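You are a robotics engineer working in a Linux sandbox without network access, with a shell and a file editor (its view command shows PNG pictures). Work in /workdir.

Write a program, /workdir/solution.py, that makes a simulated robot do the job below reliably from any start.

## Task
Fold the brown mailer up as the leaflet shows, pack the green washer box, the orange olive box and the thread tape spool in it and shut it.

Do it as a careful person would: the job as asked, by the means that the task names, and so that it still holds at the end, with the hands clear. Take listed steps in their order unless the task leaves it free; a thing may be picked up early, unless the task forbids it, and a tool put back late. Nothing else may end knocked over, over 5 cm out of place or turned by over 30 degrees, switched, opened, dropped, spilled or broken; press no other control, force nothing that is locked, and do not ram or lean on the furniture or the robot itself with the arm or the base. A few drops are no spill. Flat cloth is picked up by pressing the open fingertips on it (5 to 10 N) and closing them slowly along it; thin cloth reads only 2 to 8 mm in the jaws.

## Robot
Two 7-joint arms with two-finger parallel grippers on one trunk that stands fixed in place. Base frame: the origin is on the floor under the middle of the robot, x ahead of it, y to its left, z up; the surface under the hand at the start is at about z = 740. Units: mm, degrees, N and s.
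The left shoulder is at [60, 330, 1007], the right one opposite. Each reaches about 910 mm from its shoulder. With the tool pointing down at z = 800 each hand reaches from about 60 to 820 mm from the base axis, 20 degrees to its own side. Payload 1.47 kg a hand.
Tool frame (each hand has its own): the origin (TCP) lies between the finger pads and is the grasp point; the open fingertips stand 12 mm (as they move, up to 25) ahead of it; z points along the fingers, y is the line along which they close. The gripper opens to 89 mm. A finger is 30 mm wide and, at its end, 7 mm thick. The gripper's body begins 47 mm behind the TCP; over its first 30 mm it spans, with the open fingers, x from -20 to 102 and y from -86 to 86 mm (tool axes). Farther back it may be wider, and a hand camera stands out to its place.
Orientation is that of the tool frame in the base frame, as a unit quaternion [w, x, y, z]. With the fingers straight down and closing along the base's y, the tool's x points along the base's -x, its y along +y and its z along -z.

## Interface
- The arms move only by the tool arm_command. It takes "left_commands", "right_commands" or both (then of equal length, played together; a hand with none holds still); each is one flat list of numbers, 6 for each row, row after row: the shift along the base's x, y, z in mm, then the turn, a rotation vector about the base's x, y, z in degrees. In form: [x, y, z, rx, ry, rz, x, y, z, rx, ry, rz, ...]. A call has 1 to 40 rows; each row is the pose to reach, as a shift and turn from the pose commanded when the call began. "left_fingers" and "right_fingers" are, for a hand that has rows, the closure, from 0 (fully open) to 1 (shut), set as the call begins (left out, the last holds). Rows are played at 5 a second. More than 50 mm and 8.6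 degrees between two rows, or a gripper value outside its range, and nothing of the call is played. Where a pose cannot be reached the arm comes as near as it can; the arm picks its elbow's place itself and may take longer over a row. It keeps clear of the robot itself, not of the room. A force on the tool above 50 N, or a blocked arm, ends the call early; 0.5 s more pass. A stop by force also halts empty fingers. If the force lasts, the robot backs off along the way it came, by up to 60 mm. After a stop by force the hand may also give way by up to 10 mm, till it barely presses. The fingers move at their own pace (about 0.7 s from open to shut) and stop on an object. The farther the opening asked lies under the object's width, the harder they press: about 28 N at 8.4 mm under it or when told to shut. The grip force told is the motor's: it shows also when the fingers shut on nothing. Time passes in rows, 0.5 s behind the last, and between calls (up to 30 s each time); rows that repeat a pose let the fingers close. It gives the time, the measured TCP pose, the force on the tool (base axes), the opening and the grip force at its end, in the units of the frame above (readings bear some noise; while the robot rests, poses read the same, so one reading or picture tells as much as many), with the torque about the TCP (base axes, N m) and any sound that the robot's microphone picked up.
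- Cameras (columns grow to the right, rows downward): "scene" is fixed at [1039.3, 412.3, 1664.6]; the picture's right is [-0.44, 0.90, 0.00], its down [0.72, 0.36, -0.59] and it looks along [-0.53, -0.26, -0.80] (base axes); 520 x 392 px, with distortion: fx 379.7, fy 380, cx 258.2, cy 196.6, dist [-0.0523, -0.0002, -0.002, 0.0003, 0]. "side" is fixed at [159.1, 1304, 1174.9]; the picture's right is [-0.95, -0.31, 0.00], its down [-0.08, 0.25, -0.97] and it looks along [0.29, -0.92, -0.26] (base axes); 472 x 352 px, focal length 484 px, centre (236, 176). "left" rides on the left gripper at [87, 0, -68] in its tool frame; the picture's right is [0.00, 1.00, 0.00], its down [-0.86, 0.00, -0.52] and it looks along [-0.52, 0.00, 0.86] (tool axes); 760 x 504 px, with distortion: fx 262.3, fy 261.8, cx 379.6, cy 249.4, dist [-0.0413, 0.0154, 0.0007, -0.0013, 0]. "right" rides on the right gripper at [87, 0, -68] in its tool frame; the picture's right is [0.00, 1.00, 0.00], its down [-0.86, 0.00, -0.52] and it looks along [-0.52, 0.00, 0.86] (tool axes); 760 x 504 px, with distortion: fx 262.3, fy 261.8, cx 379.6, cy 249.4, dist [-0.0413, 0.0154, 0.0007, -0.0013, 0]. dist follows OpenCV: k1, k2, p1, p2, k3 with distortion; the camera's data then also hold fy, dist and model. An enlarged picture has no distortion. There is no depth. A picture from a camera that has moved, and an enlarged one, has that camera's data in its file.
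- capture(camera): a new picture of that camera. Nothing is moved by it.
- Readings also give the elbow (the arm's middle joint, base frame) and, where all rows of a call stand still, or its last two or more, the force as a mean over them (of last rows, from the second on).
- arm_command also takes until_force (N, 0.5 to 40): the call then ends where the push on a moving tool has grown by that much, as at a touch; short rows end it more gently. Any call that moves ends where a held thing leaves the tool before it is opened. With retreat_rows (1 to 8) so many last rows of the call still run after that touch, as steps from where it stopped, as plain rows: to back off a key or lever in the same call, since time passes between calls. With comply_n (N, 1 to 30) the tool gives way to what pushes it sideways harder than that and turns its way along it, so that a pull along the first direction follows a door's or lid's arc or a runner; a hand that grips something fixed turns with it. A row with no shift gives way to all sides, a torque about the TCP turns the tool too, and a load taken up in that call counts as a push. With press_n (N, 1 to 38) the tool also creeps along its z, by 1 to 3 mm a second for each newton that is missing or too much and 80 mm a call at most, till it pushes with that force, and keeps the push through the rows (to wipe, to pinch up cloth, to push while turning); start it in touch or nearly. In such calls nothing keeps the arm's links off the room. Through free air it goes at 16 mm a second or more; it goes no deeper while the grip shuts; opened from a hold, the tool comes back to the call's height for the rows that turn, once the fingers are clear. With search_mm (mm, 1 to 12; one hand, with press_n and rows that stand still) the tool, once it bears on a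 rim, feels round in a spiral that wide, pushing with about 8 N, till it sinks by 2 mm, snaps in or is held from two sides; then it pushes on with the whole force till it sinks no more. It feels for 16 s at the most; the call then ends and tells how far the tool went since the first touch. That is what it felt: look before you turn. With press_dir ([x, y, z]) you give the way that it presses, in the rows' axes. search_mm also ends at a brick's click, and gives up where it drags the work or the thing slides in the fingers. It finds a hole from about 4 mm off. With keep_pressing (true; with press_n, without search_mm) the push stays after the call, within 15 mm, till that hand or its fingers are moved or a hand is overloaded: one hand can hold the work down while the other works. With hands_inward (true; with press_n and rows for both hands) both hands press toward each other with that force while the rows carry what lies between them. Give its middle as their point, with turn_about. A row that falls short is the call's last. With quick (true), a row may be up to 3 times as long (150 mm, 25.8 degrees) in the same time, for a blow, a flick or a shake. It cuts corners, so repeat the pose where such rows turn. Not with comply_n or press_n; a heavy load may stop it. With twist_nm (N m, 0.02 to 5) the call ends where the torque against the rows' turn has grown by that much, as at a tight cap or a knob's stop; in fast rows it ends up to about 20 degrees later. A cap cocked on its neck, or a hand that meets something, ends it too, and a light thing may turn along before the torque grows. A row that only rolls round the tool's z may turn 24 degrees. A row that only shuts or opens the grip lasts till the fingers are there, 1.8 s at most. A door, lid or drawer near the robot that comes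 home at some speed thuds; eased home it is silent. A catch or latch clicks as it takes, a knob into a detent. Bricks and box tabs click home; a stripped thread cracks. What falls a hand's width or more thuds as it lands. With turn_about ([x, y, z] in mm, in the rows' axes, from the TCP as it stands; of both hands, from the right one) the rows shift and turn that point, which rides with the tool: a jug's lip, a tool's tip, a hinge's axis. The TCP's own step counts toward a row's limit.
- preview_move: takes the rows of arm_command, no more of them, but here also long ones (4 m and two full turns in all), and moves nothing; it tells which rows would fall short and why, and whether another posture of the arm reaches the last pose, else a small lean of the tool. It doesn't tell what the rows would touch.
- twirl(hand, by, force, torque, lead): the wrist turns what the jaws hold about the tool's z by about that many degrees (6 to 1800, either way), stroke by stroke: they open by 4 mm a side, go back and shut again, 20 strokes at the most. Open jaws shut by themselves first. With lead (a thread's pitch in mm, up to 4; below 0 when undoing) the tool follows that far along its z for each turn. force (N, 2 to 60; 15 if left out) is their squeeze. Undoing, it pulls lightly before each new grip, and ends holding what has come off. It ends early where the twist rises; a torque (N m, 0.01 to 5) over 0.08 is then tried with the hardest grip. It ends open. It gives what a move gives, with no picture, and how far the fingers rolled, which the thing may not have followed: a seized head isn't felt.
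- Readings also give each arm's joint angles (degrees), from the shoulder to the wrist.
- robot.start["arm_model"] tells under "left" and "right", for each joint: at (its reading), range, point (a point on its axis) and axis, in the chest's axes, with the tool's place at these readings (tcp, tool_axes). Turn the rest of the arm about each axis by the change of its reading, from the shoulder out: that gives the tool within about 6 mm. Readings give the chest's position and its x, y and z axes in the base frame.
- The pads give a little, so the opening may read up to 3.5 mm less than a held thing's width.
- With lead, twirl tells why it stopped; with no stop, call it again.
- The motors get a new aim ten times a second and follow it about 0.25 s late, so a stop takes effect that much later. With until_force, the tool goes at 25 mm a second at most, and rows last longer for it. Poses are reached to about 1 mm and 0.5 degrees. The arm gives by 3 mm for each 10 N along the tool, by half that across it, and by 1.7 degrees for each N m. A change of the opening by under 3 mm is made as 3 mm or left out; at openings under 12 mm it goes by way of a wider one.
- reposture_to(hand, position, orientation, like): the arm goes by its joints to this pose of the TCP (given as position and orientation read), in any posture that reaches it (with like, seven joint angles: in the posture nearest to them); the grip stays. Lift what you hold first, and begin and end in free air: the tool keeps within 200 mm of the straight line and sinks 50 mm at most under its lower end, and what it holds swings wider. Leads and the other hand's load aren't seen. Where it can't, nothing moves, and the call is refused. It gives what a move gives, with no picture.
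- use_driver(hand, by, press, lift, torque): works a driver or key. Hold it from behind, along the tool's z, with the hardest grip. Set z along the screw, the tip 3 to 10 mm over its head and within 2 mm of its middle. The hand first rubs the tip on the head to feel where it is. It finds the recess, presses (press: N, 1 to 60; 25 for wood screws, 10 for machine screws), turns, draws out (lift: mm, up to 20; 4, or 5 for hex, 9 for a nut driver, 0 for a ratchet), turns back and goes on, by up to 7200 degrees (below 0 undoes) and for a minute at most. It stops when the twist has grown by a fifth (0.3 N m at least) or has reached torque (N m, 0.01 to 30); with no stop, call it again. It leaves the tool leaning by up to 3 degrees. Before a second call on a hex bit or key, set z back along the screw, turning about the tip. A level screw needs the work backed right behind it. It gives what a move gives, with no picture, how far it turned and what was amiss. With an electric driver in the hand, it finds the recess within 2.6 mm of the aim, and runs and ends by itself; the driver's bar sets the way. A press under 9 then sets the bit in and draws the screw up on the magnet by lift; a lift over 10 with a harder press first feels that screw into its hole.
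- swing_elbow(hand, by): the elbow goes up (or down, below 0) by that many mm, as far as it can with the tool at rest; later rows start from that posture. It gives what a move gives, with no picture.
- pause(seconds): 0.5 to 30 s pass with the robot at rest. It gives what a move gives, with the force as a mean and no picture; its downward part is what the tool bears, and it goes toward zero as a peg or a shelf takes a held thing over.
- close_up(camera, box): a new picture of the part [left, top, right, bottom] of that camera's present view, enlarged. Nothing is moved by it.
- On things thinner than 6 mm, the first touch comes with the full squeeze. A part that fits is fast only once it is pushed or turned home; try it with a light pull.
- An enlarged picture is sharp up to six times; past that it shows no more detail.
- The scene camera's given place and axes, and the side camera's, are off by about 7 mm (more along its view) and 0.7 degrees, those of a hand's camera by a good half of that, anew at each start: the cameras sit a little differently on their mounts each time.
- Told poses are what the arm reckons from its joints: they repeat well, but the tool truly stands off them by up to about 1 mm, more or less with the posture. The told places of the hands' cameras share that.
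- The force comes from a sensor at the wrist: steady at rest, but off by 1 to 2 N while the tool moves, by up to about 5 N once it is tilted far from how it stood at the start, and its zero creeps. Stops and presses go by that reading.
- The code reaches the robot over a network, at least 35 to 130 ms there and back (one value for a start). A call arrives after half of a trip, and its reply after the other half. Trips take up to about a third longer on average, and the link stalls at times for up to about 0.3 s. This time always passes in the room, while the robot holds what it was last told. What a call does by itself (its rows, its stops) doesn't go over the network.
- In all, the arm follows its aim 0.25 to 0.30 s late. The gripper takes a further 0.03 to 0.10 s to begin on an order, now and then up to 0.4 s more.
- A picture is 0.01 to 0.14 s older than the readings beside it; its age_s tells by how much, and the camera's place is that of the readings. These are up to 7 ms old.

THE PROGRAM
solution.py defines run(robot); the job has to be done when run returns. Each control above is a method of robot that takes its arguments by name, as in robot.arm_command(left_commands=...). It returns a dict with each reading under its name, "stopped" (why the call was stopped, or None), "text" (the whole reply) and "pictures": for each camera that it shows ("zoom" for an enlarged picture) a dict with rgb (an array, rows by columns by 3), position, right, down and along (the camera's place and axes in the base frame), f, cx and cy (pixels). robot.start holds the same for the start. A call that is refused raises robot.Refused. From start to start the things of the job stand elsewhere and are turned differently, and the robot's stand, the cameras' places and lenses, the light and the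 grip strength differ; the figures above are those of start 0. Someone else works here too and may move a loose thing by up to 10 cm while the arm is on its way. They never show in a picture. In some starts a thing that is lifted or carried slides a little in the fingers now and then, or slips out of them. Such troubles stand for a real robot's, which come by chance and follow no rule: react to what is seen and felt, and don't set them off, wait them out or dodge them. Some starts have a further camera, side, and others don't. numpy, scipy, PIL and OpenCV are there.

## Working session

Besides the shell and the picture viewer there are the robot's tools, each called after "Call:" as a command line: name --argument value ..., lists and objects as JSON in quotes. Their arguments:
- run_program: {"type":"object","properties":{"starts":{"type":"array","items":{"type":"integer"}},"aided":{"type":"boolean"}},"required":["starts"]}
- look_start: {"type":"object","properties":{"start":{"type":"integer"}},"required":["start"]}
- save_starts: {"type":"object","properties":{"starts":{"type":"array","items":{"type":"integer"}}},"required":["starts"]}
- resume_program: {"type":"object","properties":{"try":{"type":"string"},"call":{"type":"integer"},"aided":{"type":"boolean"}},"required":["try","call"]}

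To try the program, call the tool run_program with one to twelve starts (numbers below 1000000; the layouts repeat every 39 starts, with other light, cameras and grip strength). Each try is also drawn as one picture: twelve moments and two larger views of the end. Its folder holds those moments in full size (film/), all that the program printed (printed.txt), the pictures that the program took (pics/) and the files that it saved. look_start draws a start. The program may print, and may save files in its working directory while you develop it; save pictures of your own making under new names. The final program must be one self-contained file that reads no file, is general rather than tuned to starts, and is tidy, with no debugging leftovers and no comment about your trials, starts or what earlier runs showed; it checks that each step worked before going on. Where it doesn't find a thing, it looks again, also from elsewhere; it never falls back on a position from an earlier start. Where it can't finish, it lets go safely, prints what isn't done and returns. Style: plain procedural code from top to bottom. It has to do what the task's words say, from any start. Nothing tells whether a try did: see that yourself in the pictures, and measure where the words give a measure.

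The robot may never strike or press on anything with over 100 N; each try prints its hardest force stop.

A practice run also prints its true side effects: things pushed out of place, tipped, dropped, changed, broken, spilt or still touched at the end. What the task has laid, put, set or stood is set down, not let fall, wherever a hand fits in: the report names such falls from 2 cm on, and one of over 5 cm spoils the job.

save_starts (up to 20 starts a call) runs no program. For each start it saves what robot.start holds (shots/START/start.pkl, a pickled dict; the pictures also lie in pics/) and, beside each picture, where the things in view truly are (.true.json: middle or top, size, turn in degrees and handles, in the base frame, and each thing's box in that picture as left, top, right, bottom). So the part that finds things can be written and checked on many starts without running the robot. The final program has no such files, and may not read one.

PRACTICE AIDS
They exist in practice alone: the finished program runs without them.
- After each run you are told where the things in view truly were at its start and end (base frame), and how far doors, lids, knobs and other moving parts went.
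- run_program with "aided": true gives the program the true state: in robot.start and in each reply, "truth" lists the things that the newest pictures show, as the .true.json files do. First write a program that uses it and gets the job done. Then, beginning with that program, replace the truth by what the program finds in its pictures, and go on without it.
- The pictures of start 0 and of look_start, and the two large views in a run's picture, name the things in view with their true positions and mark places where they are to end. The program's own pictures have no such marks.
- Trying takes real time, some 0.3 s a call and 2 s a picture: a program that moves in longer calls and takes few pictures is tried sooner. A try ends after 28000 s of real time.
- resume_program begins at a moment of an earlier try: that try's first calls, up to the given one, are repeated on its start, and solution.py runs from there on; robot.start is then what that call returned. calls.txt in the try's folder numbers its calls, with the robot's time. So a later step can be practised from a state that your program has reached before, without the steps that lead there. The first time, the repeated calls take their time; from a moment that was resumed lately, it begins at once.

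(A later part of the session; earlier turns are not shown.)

View /workdir/v/m.png

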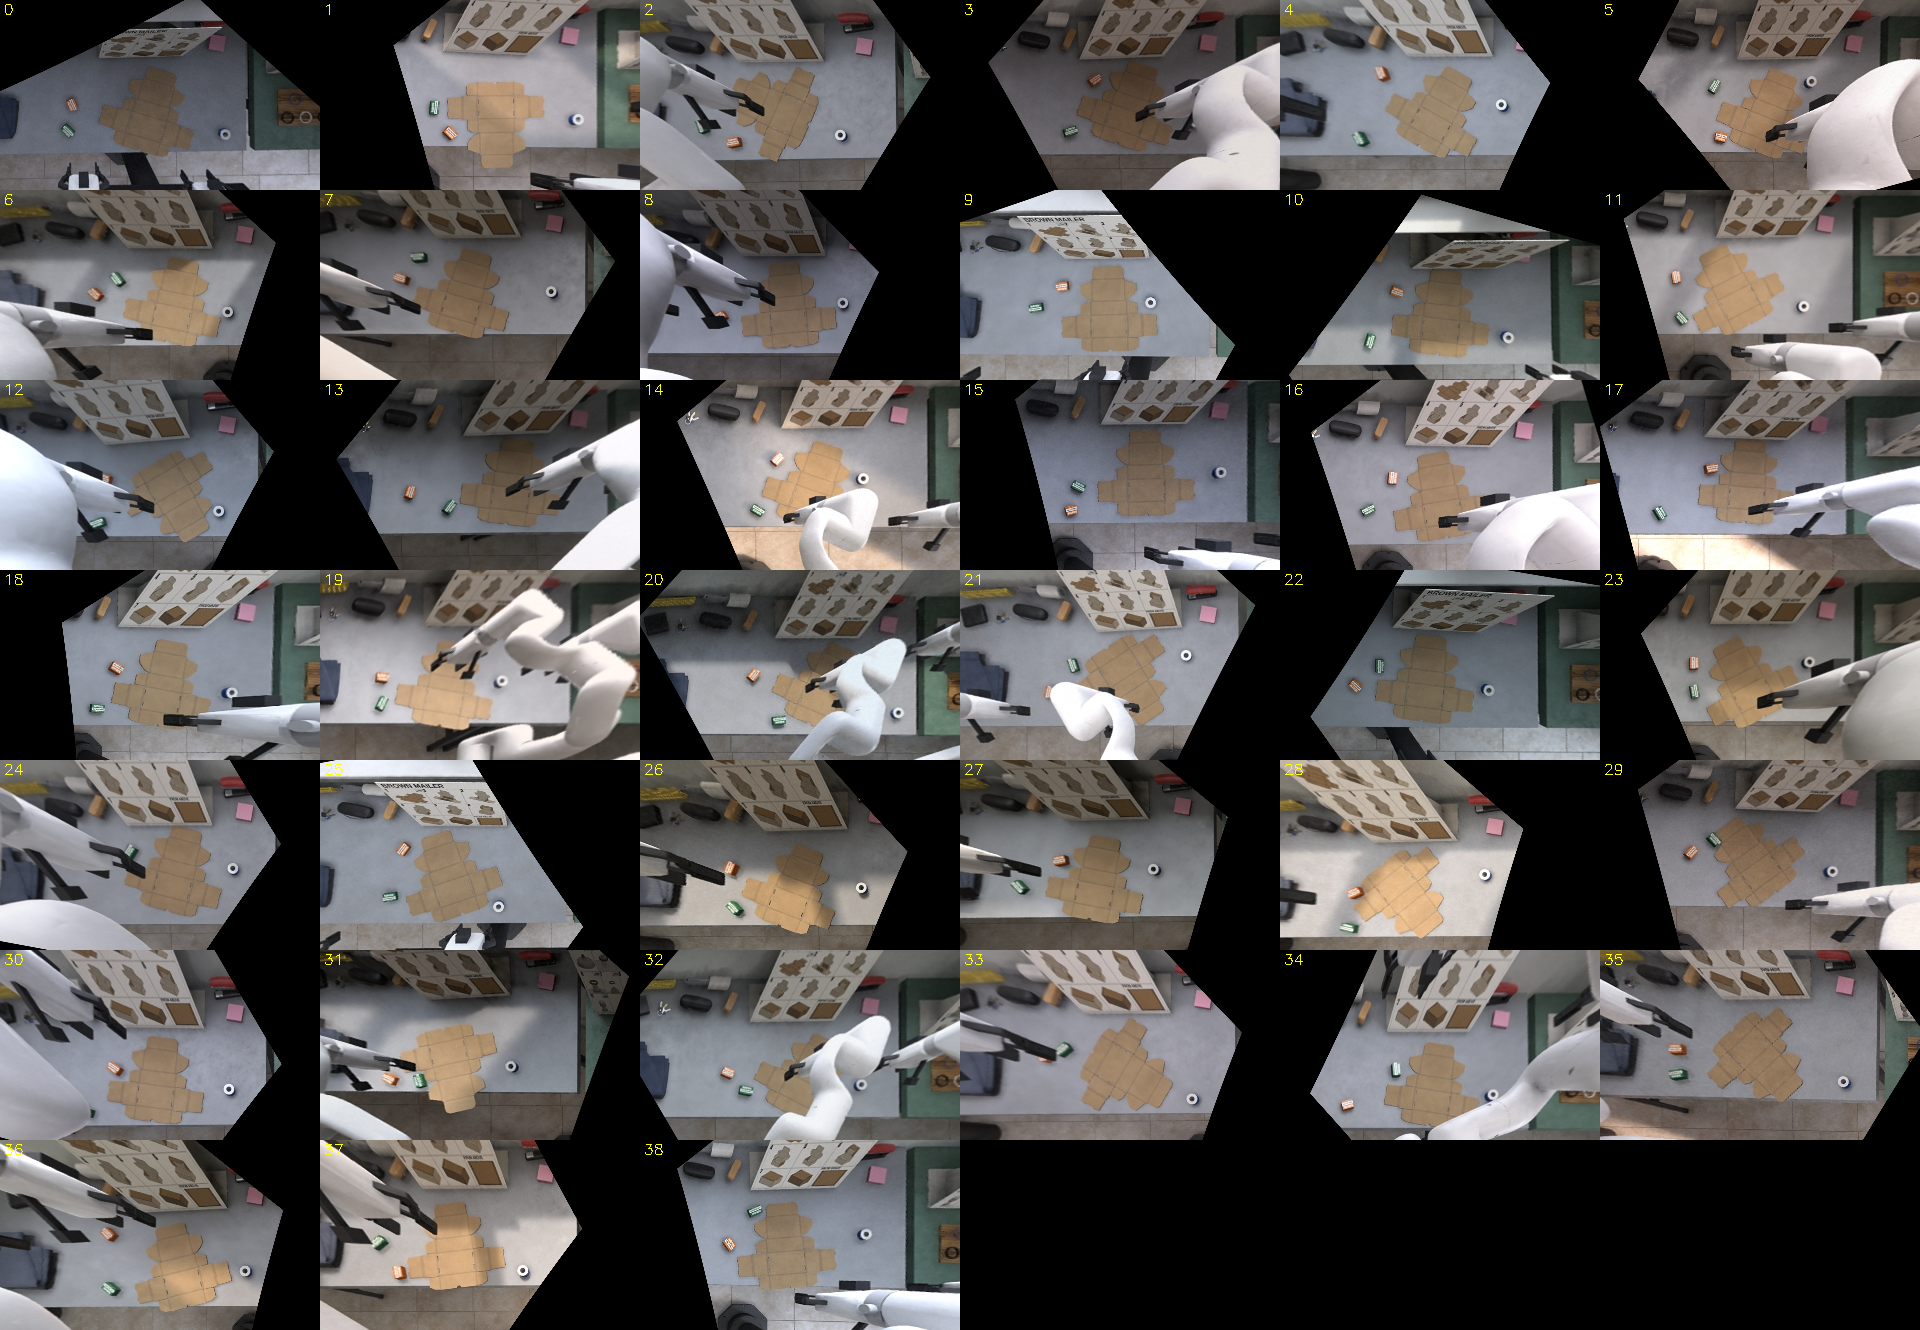

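```bash
cd /workdir; ls; cat core.py
```

```text
__pycache__
bak
core.py
dbg.py
e1.py
e2.py
e3.py
e4.py
e5.py
e6.py
e7.py
geo.py
k1.py
k2.py
k3.py
kin.py
last.sh
lib0.py
mk.sh
pics
r1.py
r2.py
runs
shots
solution.py
start0
steps.py
steps2.py
tools_truth.py
v
import cv2
import numpy as np
from scipy.spatial.transform import Rotation

HANDS = ('left', 'right')
SIGN = {'left': -1, 'right': 1}
OTHER = {'left': 'right', 'right': 'left'}
X, Y, Z = np.eye(3)
CARD = 3.0

# Each panel: the panel it hangs on, its outward direction and its crease's distance on the flat blank.
CREASES = {'front wall': ('base', -Y, 56.5), 'back wall': ('base', Y, 56.5),
           'lid': ('back wall', Y, 125.6), 'tuck flap': ('lid', Y, 235.0)}
for side, sign in SIGN.items():
    CREASES.update({f'{side} front ear': ('front wall', sign * X, 90.0),
                    f'{side} back ear': ('back wall', sign * X, 90.0),
                    f'{side} outer wall': ('base', sign * X, 93.3),
                    f'{side} wall top': (f'{side} outer wall', sign * X, 162.4),
                    f'{side} inner wall': (f'{side} wall top', sign * X, 169.1),
                    f'{side} lid wing': ('lid', sign * X, 82.0)})

LINKS = np.array([[0, 0, 0], [0, 0, 0], [0, 0, 293], [52.5, 0, 0], [-77.5, 0, 342.5], [0, 0, 0], [-76, 0, 97], [0, 0, 150]])
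LIMITS = np.array([[-175, 175], [-116, 118], [-175, 175], [-3, 181], [-175, 175], [-95, 178], [-175, 175]])

state = {}
aim = {}
fold = {}


class Failed(Exception):
    pass


# ---------------------------------------------------------------- geometry

def sin(a):
    return np.sin(np.radians(a))


def cos(a):
    return np.cos(np.radians(a))


def unit(v):
    return np.asarray(v, float) / np.linalg.norm(v)


def rot(v):
    return cv2.Rodrigues(np.radians(np.asarray(v, float)))[0]


def rotvec(R):
    return Rotation.from_matrix(R).as_rotvec(degrees=True)


def pose(p, R=np.eye(3)):
    T = np.eye(4)
    T[:3, :3], T[:3, 3] = R, p
    return T


def apply(T, points):
    return np.asarray(points, float) @ T[:3, :3].T + T[:3, 3]


def turn_about(point, v):
    R = rot(v)
    return pose(point - R @ point, R)


def between(A, B, t):
    return pose(A[:3, 3] + (B[:3, 3] - A[:3, 3]) * t, rot(rotvec(B[:3, :3] @ A[:3, :3].T) * t) @ A[:3, :3])


def panel(name, angles={}, mailer=None):
    """Takes flat-blank coordinates of a panel to the base frame."""
    if name == 'base':
        return state['mailer'] if mailer is None else mailer
    parent, out, at = CREASES[name]
    return panel(parent, angles, mailer) @ turn_about(out * at, np.cross(out, Z) * angles.get(name, fold[name]))


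def tool(point, z, x, ahead=0.0):
    """The tool pose that points along z, its camera toward x, with the point that far ahead of the TCP."""
    z = unit(z)
    x = unit(x - z * (x @ z))
    return pose(np.asarray(point, float) - ahead * z, np.column_stack([x, np.cross(z, x), z]))


def tips(opening):
    """How far the fingertips stand ahead of the TCP."""
    return 12 + 55 * (np.sqrt(1 - (opening / 110 - 0.15) ** 2) - 0.752)


def joints_for(hand, T, elbow=0.0, seeds=None):
    """Joint angles that reach a pose, and their margin to the limits."""
    best = None
    for seed in seeds or [[35, 15, elbow, 100, 0, 65, roll] for roll in (0, 120, -120)]:
        q = np.array(seed, float)
        for _ in range(60):
            p, R, axes, points = np.array([60, -330.0 * SIGN[hand], 1007]), np.eye(3), [], []
            for i in range(7):
                p, axis = p + R @ LINKS[i], Y if i % 2 else Z * SIGN[hand]
                axes.append(R @ axis)
                points.append(p)
                R = R @ rot(axis * q[i])
            p = p + R @ LINKS[7]
            error = np.r_[(T[:3, 3] - p) / 300, np.radians(rotvec(T[:3, :3] @ (R * [-1, -1, 1]).T))]
            if np.linalg.norm(error) < 1e-4:
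                break
            J = np.hstack([np.cross(axes, p - np.array(points)) / 300, axes]).T
            J[:, 2] = 0
            step = np.degrees(J.T @ np.linalg.solve(J @ J.T + 1e-3 * np.eye(6), error))
            q += step * min(1, 25 / np.abs(step).max())
        q[[0, 4, 6]] = (q[[0, 4, 6]] + 180) % 360 - 180
        margin = min((q - LIMITS[:, 0]).min(), (LIMITS[:, 1] - q).min()) - 1000 * np.linalg.norm(error)
        if best is None or margin > best[1]:
            best = q, margin
        if margin > 10:
            break
    return best


# ---------------------------------------------------------------- moving

def where(hand):
    w, x, y, z = state['reply'][hand + '_orientation']
    return pose(state['reply'][hand + '_position'], Rotation.from_quat([x, y, z, w]).as_matrix())


def opening(hand):
    return state['reply'][hand + '_opening']


def force(hand):
    reply = state['reply']
    return np.array(reply.get(hand + '_mean force', reply[hand + '_wrist_force']))


def move(paths, mm=40.0, deg=8.0, jaws={}, rest=0, holding=False, **options):
    """Plays the hands' paths together, that fast a row; jaws are openings. Returns why it stopped, if it did."""
    paths = {h: [aim[h]] + (list(p) if isinstance(p, list) else [p]) for h, p in paths.items()}
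    rows = {h: [] for h in paths}
    for i in range(1, max(map(len, paths.values()))):
        legs = {h: (p[min(i, len(p)) - 1], p[min(i, len(p) - 1)]) for h, p in paths.items()}
        count = max(max(np.linalg.norm(B[:3, 3] - A[:3, 3]) / mm, np.linalg.norm(rotvec(B[:3, :3] @ A[:3, :3].T)) / deg, 1)
                    for A, B in legs.values())
        count = int(np.ceil(count - 1e-6))
        for h, (A, B) in legs.items():
            rows[h] += [between(A, B, (k + 1) / count) for k in range(count)]
    rows = {h: r + r[-1:] * rest for h, r in rows.items()}
    while any(rows.values()):
        count = min([40] + [k for h, r in rows.items() for k, T in enumerate(r)
                            if np.linalg.norm(rotvec(T[:3, :3] @ aim[h][:3, :3].T)) > 165])
        call = {h + '_fingers': float(np.clip(1 - w / 88.8, 0, 1)) for h, w in jaws.items()}
        for h, r in rows.items():
            call[h + '_commands'] = [round(float(v), 3) for T in r[:count]
                                     for v in (*(T[:3, 3] - aim[h][:3, 3]), *rotvec(T[:3, :3] @ aim[h][:3, :3].T))]
        reply = state['reply'] = state['robot'].arm_command(**call, **options)
        why = reply['stopped'] or ('out of reach' if 'out of reach' in reply['text'] else None)
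        note(reply)
        for h, r in rows.items():
            aim[h] = where(h) if why or 'press_n' in options else r[:count][-1]
        if why and 'left the tool' in why and not holding:
            done = max(0, int(why.split('row ')[1].split()[0]) - 2)
            return move({h: r[done:] for h, r in rows.items()}, **options)
        if why:
            return why
        rows, jaws = {h: r[count:] for h, r in rows.items()}, {}
    return None


def go(paths, **options):
    """A move that has to arrive."""
    why = move(paths, **options)
    if why:
        raise Failed(f'a move was cut short: {why}')


def set_jaws(hand, width):
    go({hand: aim[hand]}, jaws={hand: width}, rest=3)


def shifted(hand, shift):
    """The hand's aim, shifted along the mailer's axes."""
    return pose(aim[hand][:3, 3] + state['mailer'][:3, :3] @ np.asarray(shift, float), aim[hand][:3, :3])


def swing_to(hand, T, width=None, elbow=0.0):
    """Goes by the joints to a pose in free air, in a posture that leaves room for what follows."""
    q = np.clip(joints_for(hand, T, elbow)[0], LIMITS[:, 0], LIMITS[:, 1])
    x, y, z, w = Rotation.from_matrix(T[:3, :3]).as_quat().tolist()
    state['reply'] = state['robot'].reposture_to(hand=hand, position=T[:3, 3].tolist(), orientation=[w, x, y, z], like=q.tolist())
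    note(state['reply'])
    if state['reply']['stopped']:
        aim[hand] = where(hand)
        raise Failed(f"a swing was cut short: {state['reply']['stopped']}")
    aim[hand] = T
    if width is not None:
        set_jaws(hand, width)


def begin(robot):
    state.update(robot=robot, reply=robot.start)
    aim.update({h: where(h) for h in HANDS})
    fold.update({name: 0.0 for name in CREASES})
```

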